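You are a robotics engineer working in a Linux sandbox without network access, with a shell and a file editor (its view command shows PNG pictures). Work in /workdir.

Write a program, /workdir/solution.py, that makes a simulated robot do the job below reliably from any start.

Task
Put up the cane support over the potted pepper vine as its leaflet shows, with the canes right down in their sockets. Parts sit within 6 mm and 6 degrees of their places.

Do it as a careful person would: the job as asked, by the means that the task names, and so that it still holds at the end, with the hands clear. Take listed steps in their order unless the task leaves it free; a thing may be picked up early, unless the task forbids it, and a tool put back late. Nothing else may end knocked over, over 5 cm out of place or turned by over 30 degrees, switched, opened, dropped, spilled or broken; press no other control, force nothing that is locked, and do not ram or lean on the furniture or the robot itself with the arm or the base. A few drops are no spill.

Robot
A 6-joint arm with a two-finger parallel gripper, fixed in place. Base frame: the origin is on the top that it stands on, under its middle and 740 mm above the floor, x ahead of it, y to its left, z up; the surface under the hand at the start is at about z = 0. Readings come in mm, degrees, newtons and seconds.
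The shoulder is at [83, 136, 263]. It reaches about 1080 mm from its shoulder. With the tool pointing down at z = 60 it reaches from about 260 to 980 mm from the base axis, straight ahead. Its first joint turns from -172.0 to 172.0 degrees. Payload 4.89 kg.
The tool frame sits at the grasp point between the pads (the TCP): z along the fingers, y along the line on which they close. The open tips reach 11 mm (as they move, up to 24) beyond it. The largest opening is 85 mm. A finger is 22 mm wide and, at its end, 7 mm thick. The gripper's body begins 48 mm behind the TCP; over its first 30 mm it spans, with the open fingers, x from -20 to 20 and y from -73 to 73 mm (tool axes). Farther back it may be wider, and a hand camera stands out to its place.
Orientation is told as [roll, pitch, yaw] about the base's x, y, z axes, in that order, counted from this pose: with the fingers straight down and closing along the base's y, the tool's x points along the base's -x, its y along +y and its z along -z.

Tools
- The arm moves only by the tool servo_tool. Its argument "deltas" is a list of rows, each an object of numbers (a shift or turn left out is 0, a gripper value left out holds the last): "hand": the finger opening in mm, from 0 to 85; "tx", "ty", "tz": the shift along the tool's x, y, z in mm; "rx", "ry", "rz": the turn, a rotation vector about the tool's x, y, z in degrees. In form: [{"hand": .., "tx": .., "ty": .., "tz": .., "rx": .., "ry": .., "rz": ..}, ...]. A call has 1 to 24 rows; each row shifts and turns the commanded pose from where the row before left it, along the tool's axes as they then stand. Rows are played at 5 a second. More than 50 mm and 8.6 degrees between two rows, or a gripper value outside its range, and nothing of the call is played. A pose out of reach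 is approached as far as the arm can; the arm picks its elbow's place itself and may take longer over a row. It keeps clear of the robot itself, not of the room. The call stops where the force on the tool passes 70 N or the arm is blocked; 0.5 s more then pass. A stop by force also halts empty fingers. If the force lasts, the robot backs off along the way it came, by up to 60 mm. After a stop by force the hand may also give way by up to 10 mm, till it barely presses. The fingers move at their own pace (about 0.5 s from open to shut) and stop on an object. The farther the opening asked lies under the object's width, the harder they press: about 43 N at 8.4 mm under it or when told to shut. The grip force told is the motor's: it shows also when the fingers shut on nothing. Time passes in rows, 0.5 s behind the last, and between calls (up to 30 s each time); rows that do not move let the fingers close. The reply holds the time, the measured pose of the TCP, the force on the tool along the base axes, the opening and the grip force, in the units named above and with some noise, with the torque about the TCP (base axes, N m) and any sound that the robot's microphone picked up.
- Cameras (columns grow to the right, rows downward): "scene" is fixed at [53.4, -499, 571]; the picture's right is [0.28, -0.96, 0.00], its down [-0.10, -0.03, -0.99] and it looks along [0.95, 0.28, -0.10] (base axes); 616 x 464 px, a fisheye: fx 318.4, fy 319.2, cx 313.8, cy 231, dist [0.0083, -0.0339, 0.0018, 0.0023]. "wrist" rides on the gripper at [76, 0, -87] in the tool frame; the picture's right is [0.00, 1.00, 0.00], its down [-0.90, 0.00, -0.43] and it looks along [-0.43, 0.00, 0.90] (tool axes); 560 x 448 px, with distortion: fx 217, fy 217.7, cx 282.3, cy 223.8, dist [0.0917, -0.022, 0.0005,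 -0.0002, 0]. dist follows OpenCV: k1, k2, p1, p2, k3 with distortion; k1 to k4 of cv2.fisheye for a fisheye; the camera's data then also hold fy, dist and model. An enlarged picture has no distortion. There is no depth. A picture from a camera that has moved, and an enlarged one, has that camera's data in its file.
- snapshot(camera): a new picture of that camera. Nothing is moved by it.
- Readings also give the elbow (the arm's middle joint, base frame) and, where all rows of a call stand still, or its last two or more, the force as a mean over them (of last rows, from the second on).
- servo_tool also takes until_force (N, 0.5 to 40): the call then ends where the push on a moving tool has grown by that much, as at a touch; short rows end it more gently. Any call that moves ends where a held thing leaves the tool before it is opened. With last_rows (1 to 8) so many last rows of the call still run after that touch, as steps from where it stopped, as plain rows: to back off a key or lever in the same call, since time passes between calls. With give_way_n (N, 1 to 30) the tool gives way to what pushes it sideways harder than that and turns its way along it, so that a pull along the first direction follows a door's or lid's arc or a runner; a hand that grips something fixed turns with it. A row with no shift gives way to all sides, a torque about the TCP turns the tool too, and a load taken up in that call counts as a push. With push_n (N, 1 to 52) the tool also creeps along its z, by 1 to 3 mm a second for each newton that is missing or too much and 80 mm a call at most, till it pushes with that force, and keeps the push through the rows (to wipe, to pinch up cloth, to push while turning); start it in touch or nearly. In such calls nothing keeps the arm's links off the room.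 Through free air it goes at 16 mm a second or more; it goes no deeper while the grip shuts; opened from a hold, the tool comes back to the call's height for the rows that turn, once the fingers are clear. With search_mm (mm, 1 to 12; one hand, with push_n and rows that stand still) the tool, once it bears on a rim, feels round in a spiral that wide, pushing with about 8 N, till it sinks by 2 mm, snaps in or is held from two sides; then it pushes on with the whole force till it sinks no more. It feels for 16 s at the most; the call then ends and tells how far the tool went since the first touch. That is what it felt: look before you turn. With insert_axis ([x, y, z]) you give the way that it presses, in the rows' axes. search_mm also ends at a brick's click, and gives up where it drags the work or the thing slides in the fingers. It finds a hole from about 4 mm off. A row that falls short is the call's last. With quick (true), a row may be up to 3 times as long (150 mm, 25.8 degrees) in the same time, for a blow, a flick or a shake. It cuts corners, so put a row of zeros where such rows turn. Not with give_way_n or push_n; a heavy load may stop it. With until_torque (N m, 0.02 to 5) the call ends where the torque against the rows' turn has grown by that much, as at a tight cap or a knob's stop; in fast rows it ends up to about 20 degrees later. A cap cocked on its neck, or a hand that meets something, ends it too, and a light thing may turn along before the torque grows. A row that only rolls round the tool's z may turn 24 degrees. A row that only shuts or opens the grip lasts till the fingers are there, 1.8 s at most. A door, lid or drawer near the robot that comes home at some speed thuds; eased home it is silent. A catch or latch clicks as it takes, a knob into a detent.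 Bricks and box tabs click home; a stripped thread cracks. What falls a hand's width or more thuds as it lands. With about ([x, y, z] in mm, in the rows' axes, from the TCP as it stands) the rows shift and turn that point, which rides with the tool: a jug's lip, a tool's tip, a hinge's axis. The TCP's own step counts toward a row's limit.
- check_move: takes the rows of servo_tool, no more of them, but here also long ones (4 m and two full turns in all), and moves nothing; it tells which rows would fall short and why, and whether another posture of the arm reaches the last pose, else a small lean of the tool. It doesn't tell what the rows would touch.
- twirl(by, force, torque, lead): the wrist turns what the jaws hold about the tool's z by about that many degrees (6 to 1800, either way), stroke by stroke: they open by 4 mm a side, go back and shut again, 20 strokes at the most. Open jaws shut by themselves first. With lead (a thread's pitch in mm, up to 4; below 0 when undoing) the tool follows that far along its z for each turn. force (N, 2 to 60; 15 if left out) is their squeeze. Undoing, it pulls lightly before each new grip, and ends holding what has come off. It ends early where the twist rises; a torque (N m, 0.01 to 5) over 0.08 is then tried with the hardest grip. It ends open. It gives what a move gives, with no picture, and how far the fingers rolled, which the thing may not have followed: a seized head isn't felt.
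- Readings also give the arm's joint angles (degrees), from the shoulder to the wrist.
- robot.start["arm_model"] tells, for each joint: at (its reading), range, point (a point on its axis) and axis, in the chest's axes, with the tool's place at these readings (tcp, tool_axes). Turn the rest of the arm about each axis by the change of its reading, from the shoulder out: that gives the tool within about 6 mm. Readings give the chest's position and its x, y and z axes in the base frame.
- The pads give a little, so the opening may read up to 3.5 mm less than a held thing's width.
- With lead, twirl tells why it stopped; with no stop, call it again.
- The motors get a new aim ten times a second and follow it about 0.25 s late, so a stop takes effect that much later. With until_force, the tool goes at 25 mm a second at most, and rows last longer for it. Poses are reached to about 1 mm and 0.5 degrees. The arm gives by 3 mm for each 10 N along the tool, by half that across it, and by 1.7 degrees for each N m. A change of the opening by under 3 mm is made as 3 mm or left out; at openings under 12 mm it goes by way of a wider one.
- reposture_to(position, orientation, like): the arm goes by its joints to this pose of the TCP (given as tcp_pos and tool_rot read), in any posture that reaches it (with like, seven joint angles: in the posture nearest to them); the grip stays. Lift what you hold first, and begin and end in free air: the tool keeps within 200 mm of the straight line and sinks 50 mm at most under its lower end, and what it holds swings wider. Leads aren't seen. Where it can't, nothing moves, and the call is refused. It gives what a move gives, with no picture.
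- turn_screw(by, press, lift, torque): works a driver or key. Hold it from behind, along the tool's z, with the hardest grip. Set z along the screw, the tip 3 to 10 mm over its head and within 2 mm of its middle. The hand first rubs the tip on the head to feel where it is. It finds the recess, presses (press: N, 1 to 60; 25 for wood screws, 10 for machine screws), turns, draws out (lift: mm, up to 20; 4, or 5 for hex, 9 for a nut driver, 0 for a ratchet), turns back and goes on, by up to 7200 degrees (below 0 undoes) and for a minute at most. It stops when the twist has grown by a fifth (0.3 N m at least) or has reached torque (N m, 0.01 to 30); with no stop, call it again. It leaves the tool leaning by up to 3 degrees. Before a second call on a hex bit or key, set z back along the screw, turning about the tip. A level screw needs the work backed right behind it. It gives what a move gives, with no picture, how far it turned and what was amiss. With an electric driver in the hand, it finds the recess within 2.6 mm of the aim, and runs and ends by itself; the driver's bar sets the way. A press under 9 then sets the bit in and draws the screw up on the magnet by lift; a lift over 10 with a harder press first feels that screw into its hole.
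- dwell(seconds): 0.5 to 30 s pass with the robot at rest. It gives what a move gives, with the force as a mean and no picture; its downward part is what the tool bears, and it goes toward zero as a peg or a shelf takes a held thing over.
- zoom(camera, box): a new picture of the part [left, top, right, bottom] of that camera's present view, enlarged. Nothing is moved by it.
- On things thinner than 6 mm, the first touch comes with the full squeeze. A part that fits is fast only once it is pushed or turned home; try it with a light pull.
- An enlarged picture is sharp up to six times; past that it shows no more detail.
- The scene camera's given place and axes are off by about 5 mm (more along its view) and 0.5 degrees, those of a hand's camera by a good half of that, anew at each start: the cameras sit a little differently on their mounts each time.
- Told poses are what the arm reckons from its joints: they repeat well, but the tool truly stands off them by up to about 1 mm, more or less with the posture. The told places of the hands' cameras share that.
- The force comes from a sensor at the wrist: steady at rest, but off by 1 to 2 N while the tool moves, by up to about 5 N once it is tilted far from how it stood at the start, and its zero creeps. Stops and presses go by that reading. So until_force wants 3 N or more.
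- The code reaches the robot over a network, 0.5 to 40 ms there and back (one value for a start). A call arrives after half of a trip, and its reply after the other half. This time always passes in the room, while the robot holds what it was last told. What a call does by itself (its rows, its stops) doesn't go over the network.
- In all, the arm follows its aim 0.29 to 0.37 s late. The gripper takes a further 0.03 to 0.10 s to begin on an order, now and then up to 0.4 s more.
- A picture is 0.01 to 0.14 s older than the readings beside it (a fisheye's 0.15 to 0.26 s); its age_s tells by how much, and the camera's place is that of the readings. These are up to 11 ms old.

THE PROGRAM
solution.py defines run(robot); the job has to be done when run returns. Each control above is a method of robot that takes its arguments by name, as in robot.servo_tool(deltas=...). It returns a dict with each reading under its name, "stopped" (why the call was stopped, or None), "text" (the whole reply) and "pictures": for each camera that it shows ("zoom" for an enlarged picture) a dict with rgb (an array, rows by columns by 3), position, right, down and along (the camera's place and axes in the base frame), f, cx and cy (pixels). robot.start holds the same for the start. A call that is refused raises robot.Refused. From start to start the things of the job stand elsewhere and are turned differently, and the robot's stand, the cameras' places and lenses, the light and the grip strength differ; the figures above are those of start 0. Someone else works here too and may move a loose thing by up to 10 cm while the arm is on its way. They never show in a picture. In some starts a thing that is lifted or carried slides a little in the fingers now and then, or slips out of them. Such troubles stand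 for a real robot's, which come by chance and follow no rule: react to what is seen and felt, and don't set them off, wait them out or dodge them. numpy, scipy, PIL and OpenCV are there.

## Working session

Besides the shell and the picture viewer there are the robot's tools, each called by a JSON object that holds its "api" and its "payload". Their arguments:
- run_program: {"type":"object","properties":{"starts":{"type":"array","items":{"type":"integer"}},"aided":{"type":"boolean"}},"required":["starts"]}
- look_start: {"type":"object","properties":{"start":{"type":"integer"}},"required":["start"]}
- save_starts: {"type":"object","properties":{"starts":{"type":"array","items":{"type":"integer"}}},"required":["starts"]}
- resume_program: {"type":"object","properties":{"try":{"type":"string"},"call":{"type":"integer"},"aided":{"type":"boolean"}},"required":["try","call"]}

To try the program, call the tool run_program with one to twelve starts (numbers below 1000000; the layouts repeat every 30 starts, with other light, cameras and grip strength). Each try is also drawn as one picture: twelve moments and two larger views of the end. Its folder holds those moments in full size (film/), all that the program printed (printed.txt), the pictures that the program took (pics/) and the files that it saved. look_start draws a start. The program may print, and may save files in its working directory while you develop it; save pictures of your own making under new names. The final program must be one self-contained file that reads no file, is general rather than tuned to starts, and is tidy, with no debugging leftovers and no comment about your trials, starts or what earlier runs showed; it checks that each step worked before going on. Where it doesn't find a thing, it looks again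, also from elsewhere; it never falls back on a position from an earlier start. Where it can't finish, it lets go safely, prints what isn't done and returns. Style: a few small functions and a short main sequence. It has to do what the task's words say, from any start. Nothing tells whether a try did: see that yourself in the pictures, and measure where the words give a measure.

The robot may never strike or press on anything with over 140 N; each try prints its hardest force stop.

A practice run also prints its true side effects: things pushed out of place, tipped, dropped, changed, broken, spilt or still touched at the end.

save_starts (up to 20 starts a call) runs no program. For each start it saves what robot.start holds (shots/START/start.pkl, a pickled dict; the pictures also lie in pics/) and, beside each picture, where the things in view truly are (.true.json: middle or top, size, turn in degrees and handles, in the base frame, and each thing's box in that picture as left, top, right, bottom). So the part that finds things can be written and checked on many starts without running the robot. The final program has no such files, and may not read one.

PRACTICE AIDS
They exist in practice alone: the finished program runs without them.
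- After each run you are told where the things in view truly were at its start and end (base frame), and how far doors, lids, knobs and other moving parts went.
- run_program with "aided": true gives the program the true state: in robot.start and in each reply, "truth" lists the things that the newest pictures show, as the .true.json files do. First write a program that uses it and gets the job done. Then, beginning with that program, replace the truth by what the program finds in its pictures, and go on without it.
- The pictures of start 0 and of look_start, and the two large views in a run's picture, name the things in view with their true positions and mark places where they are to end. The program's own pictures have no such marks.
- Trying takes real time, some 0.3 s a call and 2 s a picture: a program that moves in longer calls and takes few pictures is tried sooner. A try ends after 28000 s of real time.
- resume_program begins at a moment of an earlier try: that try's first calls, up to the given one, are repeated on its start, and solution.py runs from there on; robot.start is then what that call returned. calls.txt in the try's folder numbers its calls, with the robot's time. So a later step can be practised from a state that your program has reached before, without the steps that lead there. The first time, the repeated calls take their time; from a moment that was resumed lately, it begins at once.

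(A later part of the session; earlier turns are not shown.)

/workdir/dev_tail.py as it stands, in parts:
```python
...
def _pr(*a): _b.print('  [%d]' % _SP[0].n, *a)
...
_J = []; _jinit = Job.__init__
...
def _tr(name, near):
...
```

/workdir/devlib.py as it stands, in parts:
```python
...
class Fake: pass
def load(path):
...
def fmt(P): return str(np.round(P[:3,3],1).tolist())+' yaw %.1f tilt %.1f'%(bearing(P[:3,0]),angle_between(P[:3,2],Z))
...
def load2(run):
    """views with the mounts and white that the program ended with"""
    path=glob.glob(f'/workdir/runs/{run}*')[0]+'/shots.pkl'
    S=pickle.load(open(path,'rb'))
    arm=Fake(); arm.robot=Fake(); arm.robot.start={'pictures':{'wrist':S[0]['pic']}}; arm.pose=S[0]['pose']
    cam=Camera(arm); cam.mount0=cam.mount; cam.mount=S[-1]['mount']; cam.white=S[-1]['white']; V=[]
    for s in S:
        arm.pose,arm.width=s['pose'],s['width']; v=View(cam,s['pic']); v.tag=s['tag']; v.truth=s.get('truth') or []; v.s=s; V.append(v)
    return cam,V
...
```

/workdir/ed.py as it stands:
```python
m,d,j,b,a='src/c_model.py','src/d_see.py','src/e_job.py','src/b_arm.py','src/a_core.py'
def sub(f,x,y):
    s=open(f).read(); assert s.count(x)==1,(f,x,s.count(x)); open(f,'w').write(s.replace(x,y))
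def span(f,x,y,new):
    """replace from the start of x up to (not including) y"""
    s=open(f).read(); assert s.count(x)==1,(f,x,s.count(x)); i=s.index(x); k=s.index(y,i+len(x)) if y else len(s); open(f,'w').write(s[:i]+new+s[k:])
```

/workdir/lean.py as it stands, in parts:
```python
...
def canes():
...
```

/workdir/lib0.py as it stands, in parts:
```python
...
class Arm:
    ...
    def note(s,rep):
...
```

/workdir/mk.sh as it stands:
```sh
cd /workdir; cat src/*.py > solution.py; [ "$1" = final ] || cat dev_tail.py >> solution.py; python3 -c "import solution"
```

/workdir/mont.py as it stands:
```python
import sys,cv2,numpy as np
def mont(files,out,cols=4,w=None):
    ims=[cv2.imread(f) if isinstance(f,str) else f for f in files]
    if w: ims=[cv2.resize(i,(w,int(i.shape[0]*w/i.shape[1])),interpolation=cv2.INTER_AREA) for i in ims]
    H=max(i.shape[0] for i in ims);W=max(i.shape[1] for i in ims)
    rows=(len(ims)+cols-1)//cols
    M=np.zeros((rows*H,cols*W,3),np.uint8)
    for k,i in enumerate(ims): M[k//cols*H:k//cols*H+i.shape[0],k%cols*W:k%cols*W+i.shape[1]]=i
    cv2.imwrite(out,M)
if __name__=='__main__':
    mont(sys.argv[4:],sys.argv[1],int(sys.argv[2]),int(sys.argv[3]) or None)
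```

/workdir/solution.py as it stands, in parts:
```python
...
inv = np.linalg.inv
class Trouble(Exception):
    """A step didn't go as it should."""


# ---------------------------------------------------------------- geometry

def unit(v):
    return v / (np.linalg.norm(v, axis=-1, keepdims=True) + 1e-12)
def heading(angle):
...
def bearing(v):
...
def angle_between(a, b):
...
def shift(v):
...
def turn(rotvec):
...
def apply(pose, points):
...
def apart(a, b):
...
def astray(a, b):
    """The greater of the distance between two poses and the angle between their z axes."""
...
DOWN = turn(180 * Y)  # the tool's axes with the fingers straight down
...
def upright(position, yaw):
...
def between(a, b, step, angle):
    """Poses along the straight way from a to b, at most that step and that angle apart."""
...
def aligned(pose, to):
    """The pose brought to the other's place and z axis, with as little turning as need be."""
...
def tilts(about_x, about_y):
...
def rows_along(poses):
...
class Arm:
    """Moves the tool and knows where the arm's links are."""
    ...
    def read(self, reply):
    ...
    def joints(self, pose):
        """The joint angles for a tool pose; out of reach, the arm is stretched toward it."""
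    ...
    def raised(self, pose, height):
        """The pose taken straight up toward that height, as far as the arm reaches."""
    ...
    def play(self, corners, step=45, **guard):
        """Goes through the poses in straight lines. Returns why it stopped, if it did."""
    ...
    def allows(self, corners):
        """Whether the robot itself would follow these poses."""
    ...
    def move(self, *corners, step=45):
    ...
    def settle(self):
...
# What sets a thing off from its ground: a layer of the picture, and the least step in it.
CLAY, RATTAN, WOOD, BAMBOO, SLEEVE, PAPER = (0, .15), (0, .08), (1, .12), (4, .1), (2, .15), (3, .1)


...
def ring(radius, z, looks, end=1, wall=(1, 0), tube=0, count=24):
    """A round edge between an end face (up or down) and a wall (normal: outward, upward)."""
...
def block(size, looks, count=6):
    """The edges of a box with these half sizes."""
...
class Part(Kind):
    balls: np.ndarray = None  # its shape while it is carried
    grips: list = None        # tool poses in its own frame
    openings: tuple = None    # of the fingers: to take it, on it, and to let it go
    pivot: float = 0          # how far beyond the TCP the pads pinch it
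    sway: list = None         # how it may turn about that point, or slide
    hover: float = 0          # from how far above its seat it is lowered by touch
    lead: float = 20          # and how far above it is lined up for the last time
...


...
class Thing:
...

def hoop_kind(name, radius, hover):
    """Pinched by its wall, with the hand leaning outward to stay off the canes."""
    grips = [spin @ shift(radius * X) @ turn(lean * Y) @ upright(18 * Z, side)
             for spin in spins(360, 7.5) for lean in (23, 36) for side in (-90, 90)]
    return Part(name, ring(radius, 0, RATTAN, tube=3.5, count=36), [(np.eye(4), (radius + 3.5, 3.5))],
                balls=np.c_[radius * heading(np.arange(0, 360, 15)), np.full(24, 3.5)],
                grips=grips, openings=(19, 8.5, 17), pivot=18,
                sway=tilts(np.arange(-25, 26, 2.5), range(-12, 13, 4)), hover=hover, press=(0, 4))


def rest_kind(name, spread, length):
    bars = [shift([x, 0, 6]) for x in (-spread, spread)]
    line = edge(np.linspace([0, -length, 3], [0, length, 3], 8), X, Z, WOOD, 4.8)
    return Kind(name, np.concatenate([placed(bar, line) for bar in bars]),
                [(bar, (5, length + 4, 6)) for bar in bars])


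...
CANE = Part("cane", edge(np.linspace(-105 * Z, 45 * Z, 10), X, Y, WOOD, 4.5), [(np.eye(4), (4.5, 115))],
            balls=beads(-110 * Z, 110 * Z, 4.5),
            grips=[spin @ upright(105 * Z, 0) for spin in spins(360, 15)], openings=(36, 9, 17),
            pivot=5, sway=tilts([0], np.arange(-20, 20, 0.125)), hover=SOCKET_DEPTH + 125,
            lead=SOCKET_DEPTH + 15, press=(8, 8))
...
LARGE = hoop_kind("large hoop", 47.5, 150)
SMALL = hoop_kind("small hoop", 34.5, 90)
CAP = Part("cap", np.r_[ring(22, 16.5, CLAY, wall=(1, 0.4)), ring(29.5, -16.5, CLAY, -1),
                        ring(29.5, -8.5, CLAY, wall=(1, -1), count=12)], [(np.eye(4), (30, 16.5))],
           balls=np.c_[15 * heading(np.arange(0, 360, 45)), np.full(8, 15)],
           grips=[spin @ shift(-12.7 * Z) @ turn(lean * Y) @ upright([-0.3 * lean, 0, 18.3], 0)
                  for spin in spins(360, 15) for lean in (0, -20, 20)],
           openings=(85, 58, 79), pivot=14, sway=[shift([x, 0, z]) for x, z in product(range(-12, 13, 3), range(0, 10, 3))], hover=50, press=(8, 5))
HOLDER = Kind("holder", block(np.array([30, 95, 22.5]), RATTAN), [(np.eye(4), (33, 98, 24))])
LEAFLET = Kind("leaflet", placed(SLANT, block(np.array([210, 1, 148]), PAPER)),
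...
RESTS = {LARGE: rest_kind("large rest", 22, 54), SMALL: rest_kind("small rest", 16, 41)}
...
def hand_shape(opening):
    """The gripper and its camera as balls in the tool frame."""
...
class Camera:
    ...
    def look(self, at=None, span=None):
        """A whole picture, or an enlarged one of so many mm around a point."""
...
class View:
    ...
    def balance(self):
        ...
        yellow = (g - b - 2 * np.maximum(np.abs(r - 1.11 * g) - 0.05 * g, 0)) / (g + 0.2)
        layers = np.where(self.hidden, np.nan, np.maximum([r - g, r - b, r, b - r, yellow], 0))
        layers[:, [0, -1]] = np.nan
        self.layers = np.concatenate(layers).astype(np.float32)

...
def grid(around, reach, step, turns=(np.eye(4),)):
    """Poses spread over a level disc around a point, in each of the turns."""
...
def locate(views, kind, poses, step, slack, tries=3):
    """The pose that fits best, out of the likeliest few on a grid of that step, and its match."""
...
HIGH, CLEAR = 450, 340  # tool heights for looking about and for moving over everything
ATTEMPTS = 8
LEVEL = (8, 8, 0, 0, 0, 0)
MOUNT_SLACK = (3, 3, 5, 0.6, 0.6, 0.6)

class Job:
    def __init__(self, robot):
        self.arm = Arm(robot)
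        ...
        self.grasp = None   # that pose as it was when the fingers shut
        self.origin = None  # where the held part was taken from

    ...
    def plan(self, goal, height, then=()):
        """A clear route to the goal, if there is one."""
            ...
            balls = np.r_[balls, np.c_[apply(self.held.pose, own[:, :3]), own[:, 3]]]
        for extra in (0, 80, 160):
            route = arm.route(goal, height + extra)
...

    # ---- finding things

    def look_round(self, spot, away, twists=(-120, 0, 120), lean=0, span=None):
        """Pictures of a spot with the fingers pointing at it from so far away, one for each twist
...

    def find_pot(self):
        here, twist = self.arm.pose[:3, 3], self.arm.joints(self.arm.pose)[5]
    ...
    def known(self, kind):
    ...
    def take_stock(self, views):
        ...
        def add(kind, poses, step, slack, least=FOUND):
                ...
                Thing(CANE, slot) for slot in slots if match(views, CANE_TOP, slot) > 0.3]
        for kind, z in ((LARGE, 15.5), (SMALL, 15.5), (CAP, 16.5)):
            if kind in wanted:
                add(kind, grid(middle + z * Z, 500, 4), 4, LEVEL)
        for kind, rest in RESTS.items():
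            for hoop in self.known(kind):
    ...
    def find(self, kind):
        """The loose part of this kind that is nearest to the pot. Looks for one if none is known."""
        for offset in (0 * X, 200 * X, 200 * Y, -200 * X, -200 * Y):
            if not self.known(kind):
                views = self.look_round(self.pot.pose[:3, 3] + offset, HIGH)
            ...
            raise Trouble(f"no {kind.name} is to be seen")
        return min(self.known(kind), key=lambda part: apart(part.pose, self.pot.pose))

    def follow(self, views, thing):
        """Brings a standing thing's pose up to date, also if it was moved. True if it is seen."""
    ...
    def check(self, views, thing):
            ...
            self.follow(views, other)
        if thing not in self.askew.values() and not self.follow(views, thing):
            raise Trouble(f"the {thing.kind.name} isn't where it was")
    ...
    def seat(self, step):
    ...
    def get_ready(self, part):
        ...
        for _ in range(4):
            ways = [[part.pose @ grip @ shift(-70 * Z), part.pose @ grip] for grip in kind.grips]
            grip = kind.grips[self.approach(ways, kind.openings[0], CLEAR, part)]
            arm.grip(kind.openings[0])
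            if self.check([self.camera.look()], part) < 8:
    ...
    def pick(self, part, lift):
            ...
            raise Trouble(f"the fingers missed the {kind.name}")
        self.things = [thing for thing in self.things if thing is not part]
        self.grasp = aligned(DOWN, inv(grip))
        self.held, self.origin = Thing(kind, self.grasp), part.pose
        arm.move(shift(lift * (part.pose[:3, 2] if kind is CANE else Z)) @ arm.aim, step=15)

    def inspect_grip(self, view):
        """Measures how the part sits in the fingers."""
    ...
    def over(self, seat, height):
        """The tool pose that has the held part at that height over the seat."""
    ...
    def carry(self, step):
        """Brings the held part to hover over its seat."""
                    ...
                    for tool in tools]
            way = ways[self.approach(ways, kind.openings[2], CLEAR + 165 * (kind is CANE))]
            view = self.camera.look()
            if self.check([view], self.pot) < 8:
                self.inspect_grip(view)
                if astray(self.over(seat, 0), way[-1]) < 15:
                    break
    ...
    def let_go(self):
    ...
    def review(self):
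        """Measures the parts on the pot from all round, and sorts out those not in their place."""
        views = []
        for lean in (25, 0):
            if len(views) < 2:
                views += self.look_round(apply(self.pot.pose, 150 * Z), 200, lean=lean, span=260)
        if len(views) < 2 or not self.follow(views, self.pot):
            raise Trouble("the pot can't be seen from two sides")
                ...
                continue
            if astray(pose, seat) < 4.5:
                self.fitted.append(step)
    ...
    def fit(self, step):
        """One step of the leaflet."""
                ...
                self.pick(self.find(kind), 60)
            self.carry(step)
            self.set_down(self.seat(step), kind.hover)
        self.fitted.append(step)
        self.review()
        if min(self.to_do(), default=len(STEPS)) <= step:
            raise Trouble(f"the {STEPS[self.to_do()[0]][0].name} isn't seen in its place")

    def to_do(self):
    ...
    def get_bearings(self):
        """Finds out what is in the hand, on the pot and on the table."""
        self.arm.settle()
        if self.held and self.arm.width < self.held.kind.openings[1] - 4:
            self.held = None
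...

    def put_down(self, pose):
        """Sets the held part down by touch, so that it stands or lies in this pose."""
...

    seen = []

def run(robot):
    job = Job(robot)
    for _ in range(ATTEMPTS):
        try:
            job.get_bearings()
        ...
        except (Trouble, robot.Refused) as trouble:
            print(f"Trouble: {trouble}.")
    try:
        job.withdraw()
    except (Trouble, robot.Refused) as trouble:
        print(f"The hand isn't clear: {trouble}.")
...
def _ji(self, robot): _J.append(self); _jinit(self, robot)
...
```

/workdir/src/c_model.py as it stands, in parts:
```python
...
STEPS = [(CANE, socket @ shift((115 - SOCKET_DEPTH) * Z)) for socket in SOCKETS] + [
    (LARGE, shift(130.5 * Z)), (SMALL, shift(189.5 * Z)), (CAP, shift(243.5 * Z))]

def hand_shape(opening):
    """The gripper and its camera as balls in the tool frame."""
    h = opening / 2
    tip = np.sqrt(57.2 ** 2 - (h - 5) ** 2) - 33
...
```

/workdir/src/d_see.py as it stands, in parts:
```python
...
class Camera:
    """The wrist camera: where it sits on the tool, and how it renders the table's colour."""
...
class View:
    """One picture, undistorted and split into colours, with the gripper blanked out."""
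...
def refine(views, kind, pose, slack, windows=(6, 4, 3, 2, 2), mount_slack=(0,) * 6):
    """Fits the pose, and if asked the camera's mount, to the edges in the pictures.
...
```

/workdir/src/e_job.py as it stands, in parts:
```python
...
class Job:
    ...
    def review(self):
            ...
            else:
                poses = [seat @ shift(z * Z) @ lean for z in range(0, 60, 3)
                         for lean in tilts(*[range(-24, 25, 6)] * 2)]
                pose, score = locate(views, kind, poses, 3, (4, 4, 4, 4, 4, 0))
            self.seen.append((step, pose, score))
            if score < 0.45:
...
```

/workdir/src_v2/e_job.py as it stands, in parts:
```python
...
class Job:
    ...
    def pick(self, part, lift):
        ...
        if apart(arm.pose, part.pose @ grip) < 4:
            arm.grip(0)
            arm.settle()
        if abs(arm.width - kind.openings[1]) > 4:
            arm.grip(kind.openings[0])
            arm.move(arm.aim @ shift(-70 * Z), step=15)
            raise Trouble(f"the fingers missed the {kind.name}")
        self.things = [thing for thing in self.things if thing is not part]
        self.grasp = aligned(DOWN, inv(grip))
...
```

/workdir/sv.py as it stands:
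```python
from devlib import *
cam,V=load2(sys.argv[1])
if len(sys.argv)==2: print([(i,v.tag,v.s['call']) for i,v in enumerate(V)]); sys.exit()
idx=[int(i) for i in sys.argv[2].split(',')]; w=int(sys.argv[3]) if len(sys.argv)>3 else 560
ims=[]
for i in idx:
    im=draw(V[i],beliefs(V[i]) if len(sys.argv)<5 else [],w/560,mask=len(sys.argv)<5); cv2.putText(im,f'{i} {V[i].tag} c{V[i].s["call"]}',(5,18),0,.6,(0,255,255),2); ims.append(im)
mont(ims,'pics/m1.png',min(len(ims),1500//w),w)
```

```bash
cd /workdir && cp -r src src_v3 && cat > e1.py <<'E'
from ed import *
sub(a,'''    """A step didn't go as it should."""
''','''    """A step didn't go as it should."""


class NoRoom(Trouble):
    """The hand can't get to where it is needed."""
''')
sub(m,'''CLAY, RATTAN, WOOD, BAMBOO, SLEEVE, PAPER = (0, .15), (0, .08), (1, .12), (4, .1), (2, .15), (3, .1)
''','''CLAY, TIMBER, WOOD, SLEEVE = (0, .15), (0, .08), (1, .12), (2, .15)
PAPER, BAMBOO, RATTAN = (3, .1), (4, .1), (5, .12)
''')
sub(m,'block(np.array([30, 95, 22.5]), RATTAN)','block(np.array([30, 95, 22.5]), TIMBER)')
sub(d,'''        layers = np.where(self.hidden, np.nan, np.maximum([r - g, r - b, r, b - r, yellow], 0))
''','''        brown = np.minimum(2 * (r - g), r - b) / (r + 0.2)
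        layers = np.maximum([r - g, r - b, r, b - r, yellow, brown], 0)
        layers[:, self.hidden > 0] = np.nan
''')
sub(m,'''    grips: list = None        # tool poses in its own frame
''','''    grips: list = None        # tool poses in its own frame, in groups with the best first
''')
span(m,'def hoop_kind','def rest_kind','''def hoop_kind(name, radius, hover):
    """Pinched by its wall, with the hand leaning outward to stay off the canes. Off the bare
    table it can only be nipped, with the fingers upright."""
    grips = [[spin @ shift(radius * X) @ turn(lean * Y) @ upright(depth * Z, side)
              for spin in spins(360, 7.5) for lean in leans for side in (-90, 90)]
             for leans, depth in (((23, 36), 18), ((0,), 20))]
    sway = [shift(z * Z) @ tilt for z in range(-15, 4, 3)
            for tilt in tilts(np.arange(-40, 41, 2.5), range(-16, 17, 4))]
    return Part(name, ring(radius, 0, RATTAN, tube=3.5, count=36), [(np.eye(4), (radius + 3.5, 3.5))],
                balls=np.c_[radius * heading(np.arange(0, 360, 15)), np.full(24, 3.5)],
                grips=grips, openings=(19, 8.5, 17), pivot=18, sway=sway, hover=hover, press=(0, 4))


''')
sub(m,"grips=[spin @ upright(105 * Z, 0) for spin in spins(360, 15)], openings","grips=[[spin @ upright(105 * Z, 0) for spin in spins(360, 15)]], openings")
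sub(m,'''           grips=[spin @ shift(-12.7 * Z) @ turn(lean * Y) @ upright([-0.3 * lean, 0, 18.3], 0)
                  for spin in spins(360, 15) for lean in (0, -20, 20)],
           openings=(85, 58, 79), pivot=14, sway=[shift([x, 0, z]) for x, z in product(range(-12, 13, 3), range(0, 10, 3))], hover=50, press=(8, 5))
''','''           grips=[[spin @ shift(-12.7 * Z) @ turn(lean * Y) @ upright([-0.3 * lean, 0, 18.3], 0)
                   for spin in spins(360, 15) for lean in (0, -20, 20)]],
           openings=(85, 58, 79), pivot=14, hover=50, press=(8, 5),
           sway=[shift([x, 0, z]) for x, z in product(range(-12, 13, 3), range(0, 16, 3))])
''')
sub(j,'''ATTEMPTS = 8
LEVEL = (8, 8, 0, 0, 0, 0)
''','''ATTEMPTS = 12
ON_REST = 15.5          # the height of a hoop's middle
LEVEL, FREE = (8, 8, 0, 0, 0, 0), (5, 5, 5, 5, 5, 0)  # how far off a rough pose may be
''')
sub(j,"self.origin = None  # where the held part was taken from","self.home = None    # where the held part can be put back")
span(j,"        for extra in (0, 80, 160):","    # ---- finding things",'''        top = max(height, CLEAR)
        for level, margin in ((height, 25), (top, 0), (top + 80, 0), (top + 160, 0)):
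            route = arm.route(goal, level)
            least = np.minimum(self.gaps(route[:1], balls) - 1, margin)
            if np.all(self.gaps(route, balls) > least) and arm.allows([*route, *then]):
                return route

    def approach(self, choices, opening, height, but=None):
        """Goes to above the way (tool poses, from the outside in) that leaves the most room.

        The ways come in groups, with the best group first. Returns the way's last pose.
        """
        arm, balls = self.arm, hand_shape(opening)
        twist = arm.joints(arm.aim)[5]
        for ways in choices:
            costs = {}
            for k, way in enumerate(ways):
                if all(map(arm.reaches, way)) and self.gaps(way[-1:], balls, but).min() > 0:
                    top = arm.raised(way[0], height)
                    gaps = self.gaps([top, *way], balls, but)
                    if gaps.min() > 0:
                        costs[k] = (np.exp(-gaps / 6).sum() + max(CLEAR - top[2, 3], 0) / 200
                                    + abs(arm.joints(top)[5] - twist) / 4000)
            for k in sorted(costs, key=costs.get)[:20]:
                route = self.plan(arm.raised(ways[k][0], height), height, ways[k])
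                if route:
                    arm.move(*route)
                    return ways[k][-1]
        raise NoRoom("there is no room for the hand")

''')
sub(j,'''    def find_pot(self):''','''    def look_closely(self, spot, span):
        """Enlarged pictures of a spot from all round, if possible aslant."""
        views = self.look_round(spot, 200, lean=25, span=span)
        return views if len(views) > 1 else views + self.look_round(spot, 200, span=span)

    def find_pot(self):''')
sub(j,'''        for kind, z in ((LARGE, 15.5), (SMALL, 15.5), (CAP, 16.5)):
            if kind in wanted:
                add(kind, grid(middle + z * Z, 500, 4), 4, LEVEL)
''','''        for kind, z in ((LARGE, ON_REST), (SMALL, ON_REST), (CAP, 16.5)):
            if kind in wanted:
                add(kind, grid(middle + z * Z, 500, 4), 4, LEVEL)
                add(kind, grid(middle + 8 * Z, 500, 6, tilts(*[(-14, 0, 14)] * 2)), 6, FREE)
''')
sub(j,'''        return min(self.known(kind), key=lambda part: apart(part.pose, self.pot.pose))
''','''        part = min(self.known(kind), key=lambda part: apart(part.pose, self.pot.pose))
        if kind in RESTS:
            self.examine(part)
        return part

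    def examine(self, hoop):
        """Measures how a hoop lies, as it may be off its rest."""
        views = self.look_closely(hoop.pose[:3, 3], 200)
        if views:
            leans = tilts(*[range(-32, 33, 8)] * 2)
            poses = [grid(hoop.pose[:3, 3] + z * Z, 16, 4, leans) for z in range(-16, 17, 4)]
            hoop.pose, score = locate(views, hoop.kind, np.concatenate(poses), 4, FREE)
            self.note = score, len(views)
            if score < 0.45:
                raise Trouble(f"the {hoop.kind.name} isn't where it was")
''')
sub(j,'''            ways = [[part.pose @ grip @ shift(-70 * Z), part.pose @ grip] for grip in kind.grips]
            grip = kind.grips[self.approach(ways, kind.openings[0], CLEAR, part)]
''','''            choices = [[[part.pose @ grip @ shift(-z * Z) for z in (70, 2)] for grip in grips]
                       for grips in kind.grips]
            grip = inv(part.pose) @ self.approach(choices, kind.openings[0], CLEAR, part) @ shift(2 * Z)
''')
sub(j,'''        self.things = [thing for thing in self.things if thing is not part]
        self.grasp = aligned(DOWN, inv(grip))
        self.held, self.origin = Thing(kind, self.grasp), part.pose
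''','''        arm.grip(0)
        self.things = [thing for thing in self.things if thing is not part]
        self.grasp = aligned(DOWN, inv(grip))
        self.held, self.home = Thing(kind, self.grasp), part.pose
        for rest in self.known(RESTS.get(kind)):
            self.home = rest.pose @ shift(ON_REST * Z)
''')
sub(j,'''            way = ways[self.approach(ways, kind.openings[2], CLEAR + 165 * (kind is CANE))]
''','''            tool = self.approach([ways], kind.openings[2], CLEAR + 165 * (kind is CANE))
''')
sub(j,"astray(self.over(seat, 0), way[-1]) < 15","astray(self.over(seat, 0), tool) < 15")
sub(j,'''        views = []
        for lean in (25, 0):
            if len(views) < 2:
                views += self.look_round(apply(self.pot.pose, 150 * Z), 200, lean=lean, span=260)
''','''        views = self.look_closely(apply(self.pot.pose, 150 * Z), 260)
''')
sub(j,"astray(pose, seat) < 4.5","astray(pose, seat) < 4")
sub(j,'''            self.carry(step)
''','''            try:
                self.carry(step)
            except NoRoom:  # not in this grip
                self.put_back()
                raise
''')
sub(j,"if self.held and self.arm.width < self.held.kind.openings[1] - 4:","if self.arm.width < 4:")
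span(j,"    def put_down","    seen = []",'''    def put_back(self):
        """Sets the held part down by touch at its home, or from as near as the hand can get."""
        arm, kind = self.arm, self.held.kind
        self.inspect_grip(self.camera.look())
        tools = [self.home @ spin @ inv(self.held.pose) for spin in spins(360, 15)]
        choices = [[[shift((z + 50) * Z) @ tool, shift(z * Z) @ tool] for tool in tools]
                   for z in (0, 10, 25, 50)]
        height = 100 if arm.pose[2, 3] < 100 else CLEAR + 165 * (kind is CANE)
        tool = self.approach(choices, kind.openings[2], height)
        arm.move(shift(50 * Z) @ tool)
        arm.play([shift(-2 * Z) @ tool], 4, until_force=5)
        self.let_go()

    def withdraw(self):
        """Gives back what is still in the hand, and takes the hand well clear."""
        if self.held:
            self.put_back()
        self.arm.move(self.arm.raised(self.arm.aim, HIGH))

''')
E
python e1.py && cat >> dev_tail.py <<'E'
_ex = Job.examine
def _ex2(self, hoop):
    old = hoop.pose
    try: _ex(self, hoop)
    finally:
        p = hoop.pose; t = _tr(hoop.kind.name, p[:3, 3])
        if t:
            e = p[:3, 3] - t['centre']; dt = angle_between(p[:3, 2], Z) - t['tilt']
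            if np.linalg.norm(e) > 1.8 or abs(dt) > 2 or t['tilt'] > 1 or abs(t['centre'][2] - 16) > 1 or self.note[0] < .7 or self.note[1] < 2: _pr('EXAM', 'z', t['centre'][2], 'tilt', t['tilt'], 'rough', (old[:3, 3] - t['centre']).round(0), 'err', e.round(1), '%.1f' % dt, 'match %.2f views %d' % self.note)
Job.examine = _ex2
E
cat > exp4.py <<'E'

# drop the hoops at random points of their way
ATTEMPTS = 40
_rng = np.random.default_rng(); _drops = {LARGE: 4, SMALL: 4}; _armed = []
_carry, _play = Job.carry, Arm.play
def _carry2(self, step):
    _armed[:] = [self.held.kind] if _drops.get(self.held.kind, 0) > 0 else []
    try: _carry(self, step)
    finally: _armed[:] = []
def _play2(self, corners, step=45, **guard):
    if not _armed: return _play(self, corners, step, **guard)
    _drops[_armed.pop()] -= 1
    poses = [self.aim]
    for corner in corners: poses += between(poses[-1], corner, step, 8)[1:]
    rows = rows_along(poses)[:24]; k = int(_rng.integers(len(rows))); rows[k]['hand'] = 19.
    self.read(self.robot.servo_tool(deltas=rows)); self.settle(); self.grip(0)
    _pr('DROP at row', k, 'of', len(rows), poses[k][:3, 3].round(0), 'pot', _J[0].pot.pose[:2, 3].round(0))
    raise Trouble('dropped')
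Job.carry, Arm.play = _carry2, _play2
E
sh mk.sh && cat exp4.py >> solution.py && python -c "import solution"
```

```text
(no output)
```

{"api": "run_program", "payload": {"starts": [219], "aided": true}}

```text
start 219: the program ran to its end; ended at 6357 s after 3550 calls; force stops 0; side effects: none; picture: runs/046_start219/film.png
truly, at the start (base frame, mm): pepper vine pot middle [310.0, -483.0, 84.0], turned -100.0 degrees; bamboo cane middle [363.0, -193.0, 120.0], turned -86.0 degrees; bamboo cane middle [427.0, -188.0, 120.0], turned -86.0 degrees; bamboo cane middle [492.0, -184.0, 120.0], turned -86.0 degrees; large rattan hoop middle [340.0, -688.0, 16.0], turned -86.0 degrees; small rattan hoop middle [351.0, -301.0, 16.0], turned -108.0 degrees; clay cane cap middle [561.0, -439.0, 17.0], turned 52.0 degrees; small hoop rest middle [351.0, -301.0, 6.0], turned -108.0 degrees; cane holder middle [427.0, -188.0, 23.0], turned -86.0 degrees
truly, at the end (base frame, mm): pepper vine pot middle [310.0, -483.0, 84.0], turned -100.0 degrees; bamboo cane middle [296.0, -448.0, 142.0], turned -163.0 degrees; bamboo cane middle [286.0, -511.0, 142.0], turned 165.0 degrees; bamboo cane middle [346.0, -490.0, 142.0], turned -124.0 degrees; large rattan hoop middle [309.0, -482.0, 131.0], turned -21.0 degrees; small rattan hoop middle [312.0, -460.0, 160.0], turned 153.0 degrees; clay cane cap middle [561.0, -439.0, 17.0], turned 52.0 degrees; large hoop rest middle [342.0, -685.0, 6.0], turned -88.0 degrees
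  [184] INHAND large hoop [  1. -43.  38.] -> [  0.  31. 212.] z 132.0 tilt 3 w 0.0
  [184] DROP at row 15 of 16 [ 328. -534.  340.] pot [ 310. -483.]
  [184] Trouble: dropped.
  [243] INHAND small hoop [-0. 31. 32.] -> [-10. -14. 191.] z 160.0 tilt 66 w 0.0
  [243] DROP at row 19 of 22 [ 343. -491.  343.] pot [ 310. -483.]
  [243] Trouble: dropped.
  [330] Trouble: no small hoop is to be seen.
  [417] Trouble: no small hoop is to be seen.
  [504] Trouble: no small hoop is to be seen.
  [591] Trouble: no small hoop is to be seen.
  [678] Trouble: no small hoop is to be seen.
  [765] Trouble: no small hoop is to be seen.
  [852] Trouble: no small hoop is to be seen.
  [939] Trouble: no small hoop is to be seen.
  [1026] Trouble: no small hoop is to be seen.
  [1113] Trouble: no small hoop is to be seen.
  [1200] Trouble: no small hoop is to be seen.
  [1287] Trouble: no small hoop is to be seen.
  [1374] Trouble: no small hoop is to be seen.
  [1461] Trouble: no small hoop is to be seen.
  [1548] Trouble: no small hoop is to be seen.
  [1635] Trouble: no small hoop is to be seen.
  [1722] Trouble: no small hoop is to be seen.
  [1809] Trouble: no small hoop is to be seen.
  [1896] Trouble: no small hoop is to be seen.
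  [1983] Trouble: no small hoop is to be seen.
  [2070] Trouble: no small hoop is to be seen.
  [2157] Trouble: no small hoop is to be seen.
  [2244] Trouble: no small hoop is to be seen.
  [2331] Trouble: no small hoop is to be seen.
  [2418] Trouble: no small hoop is to be seen.
  [2505] Trouble: no small hoop is to be seen.
  [2592] Trouble: no small hoop is to be seen.
  [2679] Trouble: no small hoop is to be seen.
  [2766] Trouble: no small hoop is to be seen.
  [2853] Trouble: no small hoop is to be seen.
  [2940] Trouble: no small hoop is to be seen.
  [3027] Trouble: no small hoop is to be seen.
  [3114] Trouble: no small hoop is to be seen.
  [3201] Trouble: no small hoop is to be seen.
  [3288] Trouble: no small hoop is to be seen.
  [3375] Trouble: no small hoop is to be seen.
  [3462] Trouble: no small hoop is to be seen.
  [3549] Trouble: no small hoop is to be seen.
  [3550] Not in place: small hoop, cap.
SCORE 4 ['large  r1 z131 t4', 'small  r23 z160 t66', 'clay c r255 z17 t0']
```

```bash
cd /workdir; cat > sv2.py <<'E'
# like sv.py, but loads only the asked pictures (by call number range)
from devlib import *
S=pickle.load(open(glob.glob(f'/workdir/runs/{sys.argv[1]}*')[0]+'/shots.pkl','rb'))
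a,b=int(sys.argv[2]),int(sys.argv[3]); w=int(sys.argv[4]) if len(sys.argv)>4 else 500
ims=[]
for i,s in enumerate(S):
    if a<=s['call']<=b:
        im=s['pic']['rgb'][...,::-1].copy(); im=cv2.resize(im,(560,448)); cv2.putText(im,f'{i} {s["tag"]} c{s["call"]}',(5,18),0,.6,(0,255,255),2); ims.append(im)
mont(ims,'pics/m1.png',min(len(ims),1500//w),w)
E
python sv2.py 046 244 275
```

```text
(no output)
```

View /workdir/pics/m1.png

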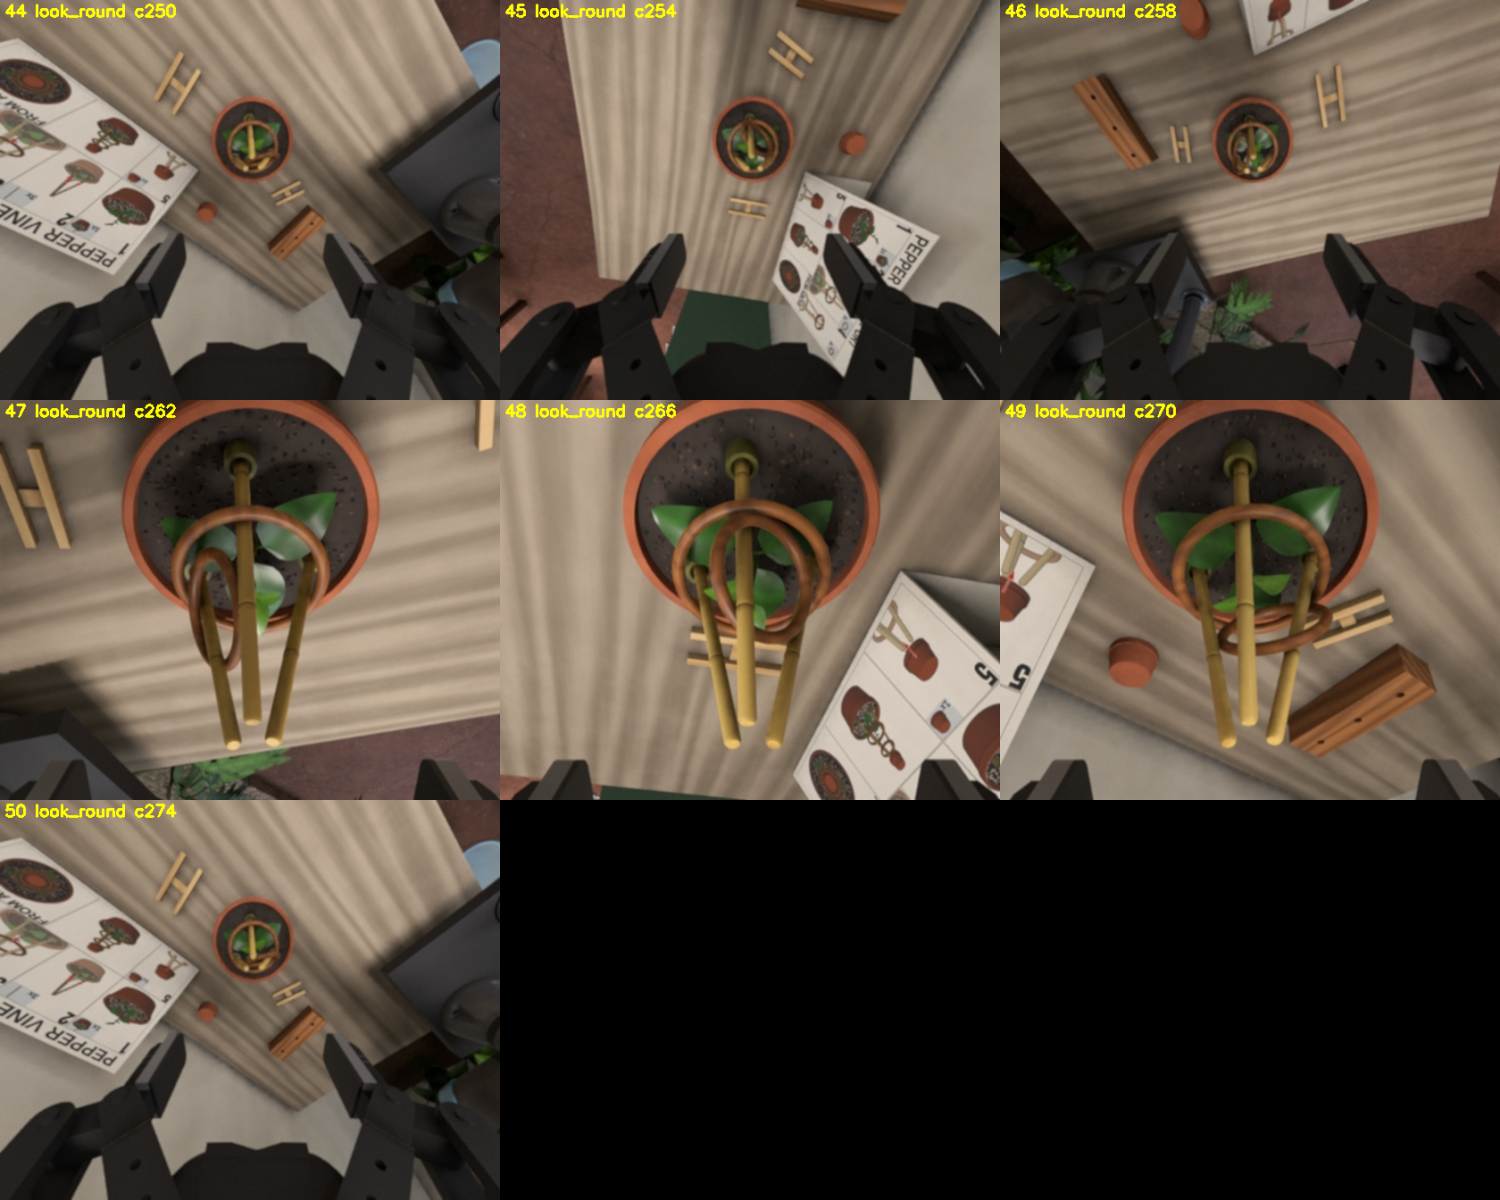

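```bash
cd /workdir && cat > e2.py <<'E'
from ed import *
sub(j,'''    for _ in range(ATTEMPTS):
        try:''','''    troubles = []
    while len(troubles) < ATTEMPTS and troubles[-3:] != troubles[-1:] * 3 or not troubles:
        try:''')
sub(j,'''            print(f"Trouble: {trouble}.")
''','''            print(f"Trouble: {trouble}.")
            troubles.append(str(trouble))
''')
E
python e2.py; cat > exp4.py <<'E'

# drop the hoops at random points of the first part of their way; no canes
import time as _time
ATTEMPTS = 16; _T0 = _time.time()
_rng = np.random.default_rng(); _drops = {LARGE: 3, SMALL: 3}; _armed = []
_carry, _play = Job.carry, Arm.play
def _carry2(self, step):
    _armed[:] = [self.held.kind] if _drops.get(self.held.kind, 0) > 0 else []
    try: _carry(self, step)
    finally: _armed[:] = []
def _play2(self, corners, step=45, **guard):
    if _time.time() - _T0 > 900: raise RuntimeError('time')
    if not _armed: return _play(self, corners, step, **guard)
    _drops[_armed.pop()] -= 1
    poses = [self.aim]
    for corner in corners: poses += between(poses[-1], corner, step, 8)[1:]
    rows = rows_along(poses)[:24]; pot = _J[0].pot.pose[:2, 3]
    ok = [k for k in range(len(rows)) if np.linalg.norm(poses[min(k + 2, len(rows))][:2, 3] - pot) > 150] or [0]
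    k = int(_rng.choice(ok)); rows[k]['hand'] = 19.
    self.read(self.robot.servo_tool(deltas=rows[:k + 3])); self.settle(); self.grip(0)
    raise Trouble('dropped at %s' % poses[k][:3, 3].round(0))
Job.carry, Arm.play = _carry2, _play2
def _ji3(self, robot): _ji(self, robot); self.fitted = [0, 1, 2]
Job.__init__ = _ji3
Job.review = lambda self: None
def _sd(self, seat, height): _pr('WOULD SET', self.held.kind.name); self.put_back()
Job.set_down = _sd
Job.to_do = lambda self: [s for s in (3, 4) if s not in self.fitted]
_score = lambda t: None
_ev = _events
def _events(n, rep):
    global print
    p, print = print, lambda *a: p(*a) if 'EVENT' in a[0] and 'rest' in a[1] else None
    _ev(n, rep); print = p
E
sh mk.sh && cat exp4.py >> solution.py && python -c "import solution"
```

```text
(no output)
```

{"api": "run_program", "payload": {"starts": [220], "aided": true}}

```text
start 220: the program ran to its end; ended at 1 s after 1 calls; force stops 0; side effects: none; picture: runs/047_start220/film.png
truly, at the start (base frame, mm): pepper vine pot middle [466.0, -284.0, 84.0], turned 180.0 degrees; bamboo cane middle [759.0, -203.0, 120.0], turned -171.0 degrees; bamboo cane middle [769.0, -267.0, 120.0], turned -171.0 degrees; bamboo cane middle [779.0, -331.0, 120.0], turned -171.0 degrees; large rattan hoop middle [285.0, -222.0, 16.0], turned -146.0 degrees; small rattan hoop middle [586.0, -444.0, 16.0], turned 158.0 degrees; clay cane cap middle [542.0, -118.0, 17.0], turned -86.0 degrees; pepper vine support leaflet middle [176.0, -524.0, 133.0], turned -178.0 degrees; large hoop rest middle [285.0, -222.0, 6.0], turned -146.0 degrees
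truly, at the end (base frame, mm): pepper vine pot middle [466.0, -284.0, 84.0], turned 180.0 degrees; bamboo cane middle [759.0, -203.0, 120.0], turned -171.0 degrees; bamboo cane middle [769.0, -267.0, 120.0], turned -171.0 degrees; bamboo cane middle [779.0, -331.0, 120.0], turned -171.0 degrees; large rattan hoop middle [285.0, -222.0, 16.0], turned -146.0 degrees; small rattan hoop middle [586.0, -444.0, 16.0], turned 158.0 degrees; clay cane cap middle [542.0, -118.0, 17.0], turned -86.0 degrees; pepper vine support leaflet middle [176.0, -524.0, 133.0], turned -178.0 degrees; large hoop rest middle [285.0, -222.0, 6.0], turned -146.0 degrees
  [1]            ~~~~~~~~~^^^^^^^^^^^^^^^^^^^^^^^^^^^^^^
  File "solution.py", line 616, in plan
    least = np.minimum(self.gaps(route[:1], balls) - 1, margin)
                       ~~~~~~~~~^^^^^^^^^^^^^^^^^^
  File "solution.py", line 604, in gaps
    solids = self.solids(but)
  File "solution.py", line 598, in solids
    things += [Thing(STEPS[k][0], self.seat(k)) for k in self.fitted]
                                  ~~~~~~~~~^^^
  File "solution.py", line 789, in seat
    return self.pot.pose @ STEPS[step][1]
           ^^^^^^^^^^^^^
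AttributeError: 'NoneType' object has no attribute 'pose'
```

```bash
nproc
```

```text
2
```

```bash
cd /workdir && cat > e3.py <<'E'
from ed import *
span(j,"    troubles = []\n","    try:\n        job.withdraw()",'''    troubles = []
    for _ in range(ATTEMPTS):
        try:
            job.get_bearings()
            while job.to_do():
                job.fit(job.to_do()[0])
            break
        except (Trouble, robot.Refused) as trouble:
            print(f"Trouble: {trouble}.")
            troubles.append((job.to_do(), str(trouble)))
            if troubles[-4:].count(troubles[-1]) == 4:
                break
''')
sub('exp4.py','''def _ji3(self, robot): _ji(self, robot); self.fitted = [0, 1, 2]
Job.__init__ = _ji3
''','''_sv = Job.survey
def _sv2(self): _sv(self); self.fitted = [0, 1, 2]
Job.survey = _sv2
''')
E
python e3.py; sh mk.sh && cat exp4.py >> solution.py && python -c "import solution"
```

```text
(no output)
```

{"api": "run_program", "payload": {"starts": [220], "aided": true}}

```text
start 220: the program ran to its end; ended at 771 s after 511 calls; force stops 0; side effects: pv hoop small is still touched; picture: runs/048_start220/film.png
truly, at the start (base frame, mm): pepper vine pot middle [466.0, -284.0, 84.0], turned 180.0 degrees; bamboo cane middle [759.0, -203.0, 120.0], turned -171.0 degrees; bamboo cane middle [769.0, -267.0, 120.0], turned -171.0 degrees; bamboo cane middle [779.0, -331.0, 120.0], turned -171.0 degrees; large rattan hoop middle [285.0, -222.0, 16.0], turned -146.0 degrees; small rattan hoop middle [586.0, -444.0, 16.0], turned 158.0 degrees; clay cane cap middle [542.0, -118.0, 17.0], turned -86.0 degrees; pepper vine support leaflet middle [176.0, -524.0, 133.0], turned -178.0 degrees; large hoop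 rest middle [285.0, -222.0, 6.0], turned -146.0 degrees
truly, at the end (base frame, mm): pepper vine pot middle [507.0, -321.0, 84.0], turned -180.0 degrees; bamboo cane middle [759.0, -203.0, 120.0], turned -171.0 degrees; bamboo cane middle [769.0, -267.0, 120.0], turned -171.0 degrees; bamboo cane middle [779.0, -331.0, 120.0], turned -171.0 degrees; large rattan hoop middle [286.0, -225.0, 16.0], turned 55.0 degrees; small rattan hoop middle [504.0, -323.0, 322.0], turned -30.0 degrees; clay cane cap middle [542.0, -118.0, 17.0], turned -86.0 degrees; small hoop rest middle [586.0, -444.0, 6.0], turned 158.0 degrees; large hoop rest middle [285.0, -223.0, 6.0], turned -146.0 degrees; cane holder middle [770.0, -267.0, 23.0], turned -171.0 degrees
  [29] Trouble: the pictures of the pot don't agree.
  [87] Trouble: dropped at [ 328. -190.   94.].
  [131] Trouble: dropped at [ 339. -184.   93.].
  [174] Trouble: dropped at [ 328. -169.  217.].
  [203] EXAM z 4.0 tilt 0 rough [ 1. -3. 12.] err [-0.8  0.3  0.5] 0.2 match 0.92 views 3
  [228] Trouble: there is no room for the hand.
  [274] WOULD SET large hoop
  [319] Trouble: dropped at [ 627. -450.  134.].
  [368] Trouble: dropped at [ 626. -446.   93.].
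  [417] Trouble: dropped at [ 640. -447.  299.].
  [436] EXAM z 4.0 tilt 0 rough [-2.  7. 12.] err [-2.4  1.5  2.3] 0.2 match 1.00 views 1
  [461] Trouble: there is no room for the hand.
  [511] ^^^^^^^^^^
  File "solution.py", line 933, in fit
    self.carry(step)
    ~~~~~~~~~~^^^^^^
  File "solution.py", line 1116, in _carry2
    try: _carry(self, step)
         ~~~~~~^^^^^^^^^^^^
  File "solution.py", line 861, in carry
    arm.move(self.over(self.seat(step), kind.hover))
    ~~~~~~~~^^^^^^^^^^^^^^^^^^^^^^^^^^^^^^^^^^^^^^^^
  File "solution.py", line 223, in move
    stopped = self.play(corners, step)
  File "solution.py", line 1119, in _play2
    if _time.time() - _T0 > 900: raise RuntimeError('time')
                                 ^^^^^^^^^^^^^^^^^^^^^^^^^^
RuntimeError: time
```

```bash
cd /workdir && cat > e4.py <<'E'
from ed import *
sub(m,'''    table it can only be nipped, with the fingers upright."""''','''    table it can only be nipped, with the fingers upright; a caught one is taken from any side."""''')
sub(m,"(((23, 36), 18), ((0,), 20))]","(((23, 36), 18), ((0,), 20), ((-45, -22, 55, 75), 18))]")
sub(m,'''

def hand_shape''','''
# How a part may sit on its seat, and how a fallen hoop may be caught in the pot's frame.
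ASKEW = np.array([shift(z * Z) @ lean for z in range(0, 60, 3)
                  for lean in tilts(*[range(-24, 25, 6)] * 2)])
CAUGHT = (np.array(spins(360, 10), np.float32)[:, None, None]
          @ np.float32([shift([r, 0, z]) for r, z in product(range(10, 100, 7), range(80, 220, 7))])[:, None]
          @ np.float32(tilts((-20, -10, 0, 10, 20), range(-50, 81, 10)))).reshape(-1, 4, 4)


def hand_shape''')
sub(j,'''                poses = [seat @ shift(z * Z) @ lean for z in range(0, 60, 3)
                         for lean in tilts(*[range(-24, 25, 6)] * 2)]
                pose, score = locate(views, kind, poses, 3, (4, 4, 4, 4, 4, 0))
''','''                pose, score = locate(views, kind, seat @ ASKEW, 3, FREE)
                if kind in RESTS and score < 0.6:
                    pose, score = locate(views, kind, self.pot.pose @ CAUGHT, 7, FREE, 8)
''')
sub(j,'''            self.note = score, len(views)
            if score < 0.45:
                raise Trouble(f"the {hoop.kind.name} isn't where it was")
''','''            self.note = score, len(views)
            if score < 0.45:
                raise Trouble(f"the {hoop.kind.name} isn't where it was")
            for flat in (shift([*hoop.pose[:2, 3], z]) for z in (ON_TABLE, ON_REST)):
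                if astray(hoop.pose, flat) < 4:
                    hoop.pose = refine(views, hoop.kind, flat, LEVEL)
''')
sub(j,"ON_REST = 15.5          # the height of a hoop's middle","ON_TABLE, ON_REST = 3.5, 15.5  # heights of a hoop's middle")
E
python e4.py; cat > t17.py <<'E'
from devlib import *
np.set_printoptions(precision=1,suppress=True,linewidth=170)
def load3(run,a,b):
    S=pickle.load(open(glob.glob(f'/workdir/runs/{run}*')[0]+'/shots.pkl','rb'))
    arm=Fake(); arm.robot=Fake(); arm.robot.start={'pictures':{'wrist':S[0]['pic']}}; arm.pose=S[0]['pose']
    cam=Camera(arm); cam.mount=S[-1]['mount']; cam.white=S[-1]['white']; V=[]
    for s in S:
        if a<=s['call']<=b:
            arm.pose,arm.width=s['pose'],s['width']; v=View(cam,s['pic']); v.tag=s['tag']; v.truth=s.get('truth') or []; v.s=s; V.append(v)
    return V
if __name__=='__main__':
  print(len(CAUGHT))
  for run,a,b,kind in (('046',260,271,SMALL),('045',0,0,None),('039_start215',148,161,LARGE),('039_start215',148,161,SMALL),('039_start215',190,204,SMALL)):
    if not kind: continue
    V=load3(run,a,b); pot=V[0].s['things'][0][1]; t0=time.time()
    print('near',locate(V,kind,pot@STEPS[3+(kind is SMALL)][1]@ASKEW,3,FREE)[1])
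    p,sc=locate(V,kind,pot@CAUGHT,7,FREE,8); print(run,len(V),kind.name,fmt(p),sc,'%.0fs'%(time.time()-t0),[(t['centre'],t['tilt']) for t in V[0].truth if 'rattan' in t['name']])
E
python t17.py
```

```text
655200
near 0.2797991869021621
046 3 small hoop [312.5, -460.4, 159.6] yaw 99.4 tilt 65.6 0.6810045984378199 16s [([309.0, -482.0, 131.0], 4), ([312.0, -460.0, 160.0], 66)]
near 0.1483316568462248
039_start215 3 large hoop [405.0, -257.6, 105.1] yaw -173.4 tilt 48.5 0.41769615300775814 18s [([264.0, -286.0, 16.0], 0), ([615.0, -377.0, 16.0], 0)]
near 0.1857322148754503
039_start215 3 small hoop [402.2, -195.4, 79.6] yaw 136.6 tilt 58.6 0.5300649998319821 17s [([264.0, -286.0, 16.0], 0), ([615.0, -377.0, 16.0], 0)]
near 0.14672447385767298
039_start215 3 small hoop [400.4, -197.6, 82.8] yaw 136.8 tilt 60.9 0.5351660060903866 17s [([460.0, -251.0, 132.0], 2), ([615.0, -377.0, 16.0], 0)]
```

```bash
cd /workdir && cat > e5.py <<'E'
from ed import *
sub(j,'''                if kind in RESTS and score < 0.6:
                    pose, score = locate(views, kind, self.pot.pose @ CAUGHT, 7, FREE, 8)
''','')
sub(j,'''        for offset in (0 * X, 200 * X, 200 * Y, -200 * X, -200 * Y):
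''','''        if kind in RESTS and not self.known(kind):
            self.unhook(kind)
        for offset in (200 * X, 200 * Y, -200 * X, -200 * Y):
''')
sub(j,"if thing not in self.askew.values() and not self.follow(views, thing):","if thing in self.things and not self.follow(views, thing):")
sub(j,'''    def withdraw(self):''','''    def unhook(self, kind):
        """Looks for a fallen hoop on the pot. If it is there, lifts it off and lays it on its rest."""
        views = self.look_closely(apply(self.pot.pose, 130 * Z), 300)
        pose, score = locate(views, kind, self.pot.pose @ CAUGHT, 7, FREE, 8) if views else (None, 0)
        self.note = pose, score
        if score > 0.56:
            self.pick(Thing(kind, pose), 0)
            self.arm.play([self.arm.raised(self.arm.aim, CLEAR)], 10, give_way_n=3)
            self.put_back()

    def withdraw(self):''')
sub(j,'''        arm.play([shift(-2 * Z) @ tool], 4, until_force=5)
        self.let_go()
''','''        arm.play([shift(-2 * Z) @ tool], 4, until_force=5)
        self.things.append(Thing(kind, self.home))
        self.let_go()
''')
E
python e5.py; cat >> dev_tail.py <<'E'
_loc = locate
def locate(views, kind, poses, *a):
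    p, sc = _loc(views, kind, poses, *a)
    if len(poses) == len(CAUGHT):
        t = _tr(kind.name, p[:3, 3]); _pr('CAUGHT %.2f' % sc, 'err', t and (p[:3, 3] - t['centre']).round(0), 'tilt %.0f' % angle_between(p[:3, 2], Z), 'true', t and (t['tilt'], 'z', t['centre'][2], 'r %.0f' % np.linalg.norm((t['centre'] - _J[0].pot.pose[:3, 3])[:2])))
    return p, sc
Job.unhook.__globals__['locate'] = locate
E
cat > exp5.py <<'E'

# drop the hoops over the pot, off its middle
import time as _time
ATTEMPTS = 10; _T0 = _time.time()
_rng = np.random.default_rng(); _drops = {LARGE: 1, SMALL: 2}
_sd0, _play = Job.set_down, Arm.play
def _sd(self, seat, height):
    kind, arm = self.held.kind, self.arm
    if _drops.get(kind, 0) > 0 and height > 20:
        _drops[kind] -= 1
        arm.move(arm.raised(arm.aim, CLEAR)); off = _rng.uniform(15, 90) * heading(bearing(-seat[:3, 3]) + _rng.uniform(-90, 90))
        arm.move(shift(off) @ arm.aim); arm.grip(19); arm.settle(); arm.grip(0)
        raise Trouble('dropped at %.0f' % np.linalg.norm(off))
    _sd0(self, seat, height)
def _play2(self, corners, step=45, **guard):
    if _time.time() - _T0 > 1800: raise RuntimeError('time')
    return _play(self, corners, step, **guard)
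Job.set_down, Arm.play = _sd, _play2
_pk0 = Job.pick
def _pk2(self, part, lift):
    _pk0(self, part, lift)
    if lift == 0: _pr('UNHOOK lean %.0f' % angle_between(-self.grasp[:3, 2], Z), 'tool tilt %.0f' % angle_between(self.arm.pose[:3, 2], -Z), 'w', self.arm.width)
Job.pick = _pk2
E
sh mk.sh && cat exp5.py >> solution.py && python -c "import solution"
```

```text
(no output)
```

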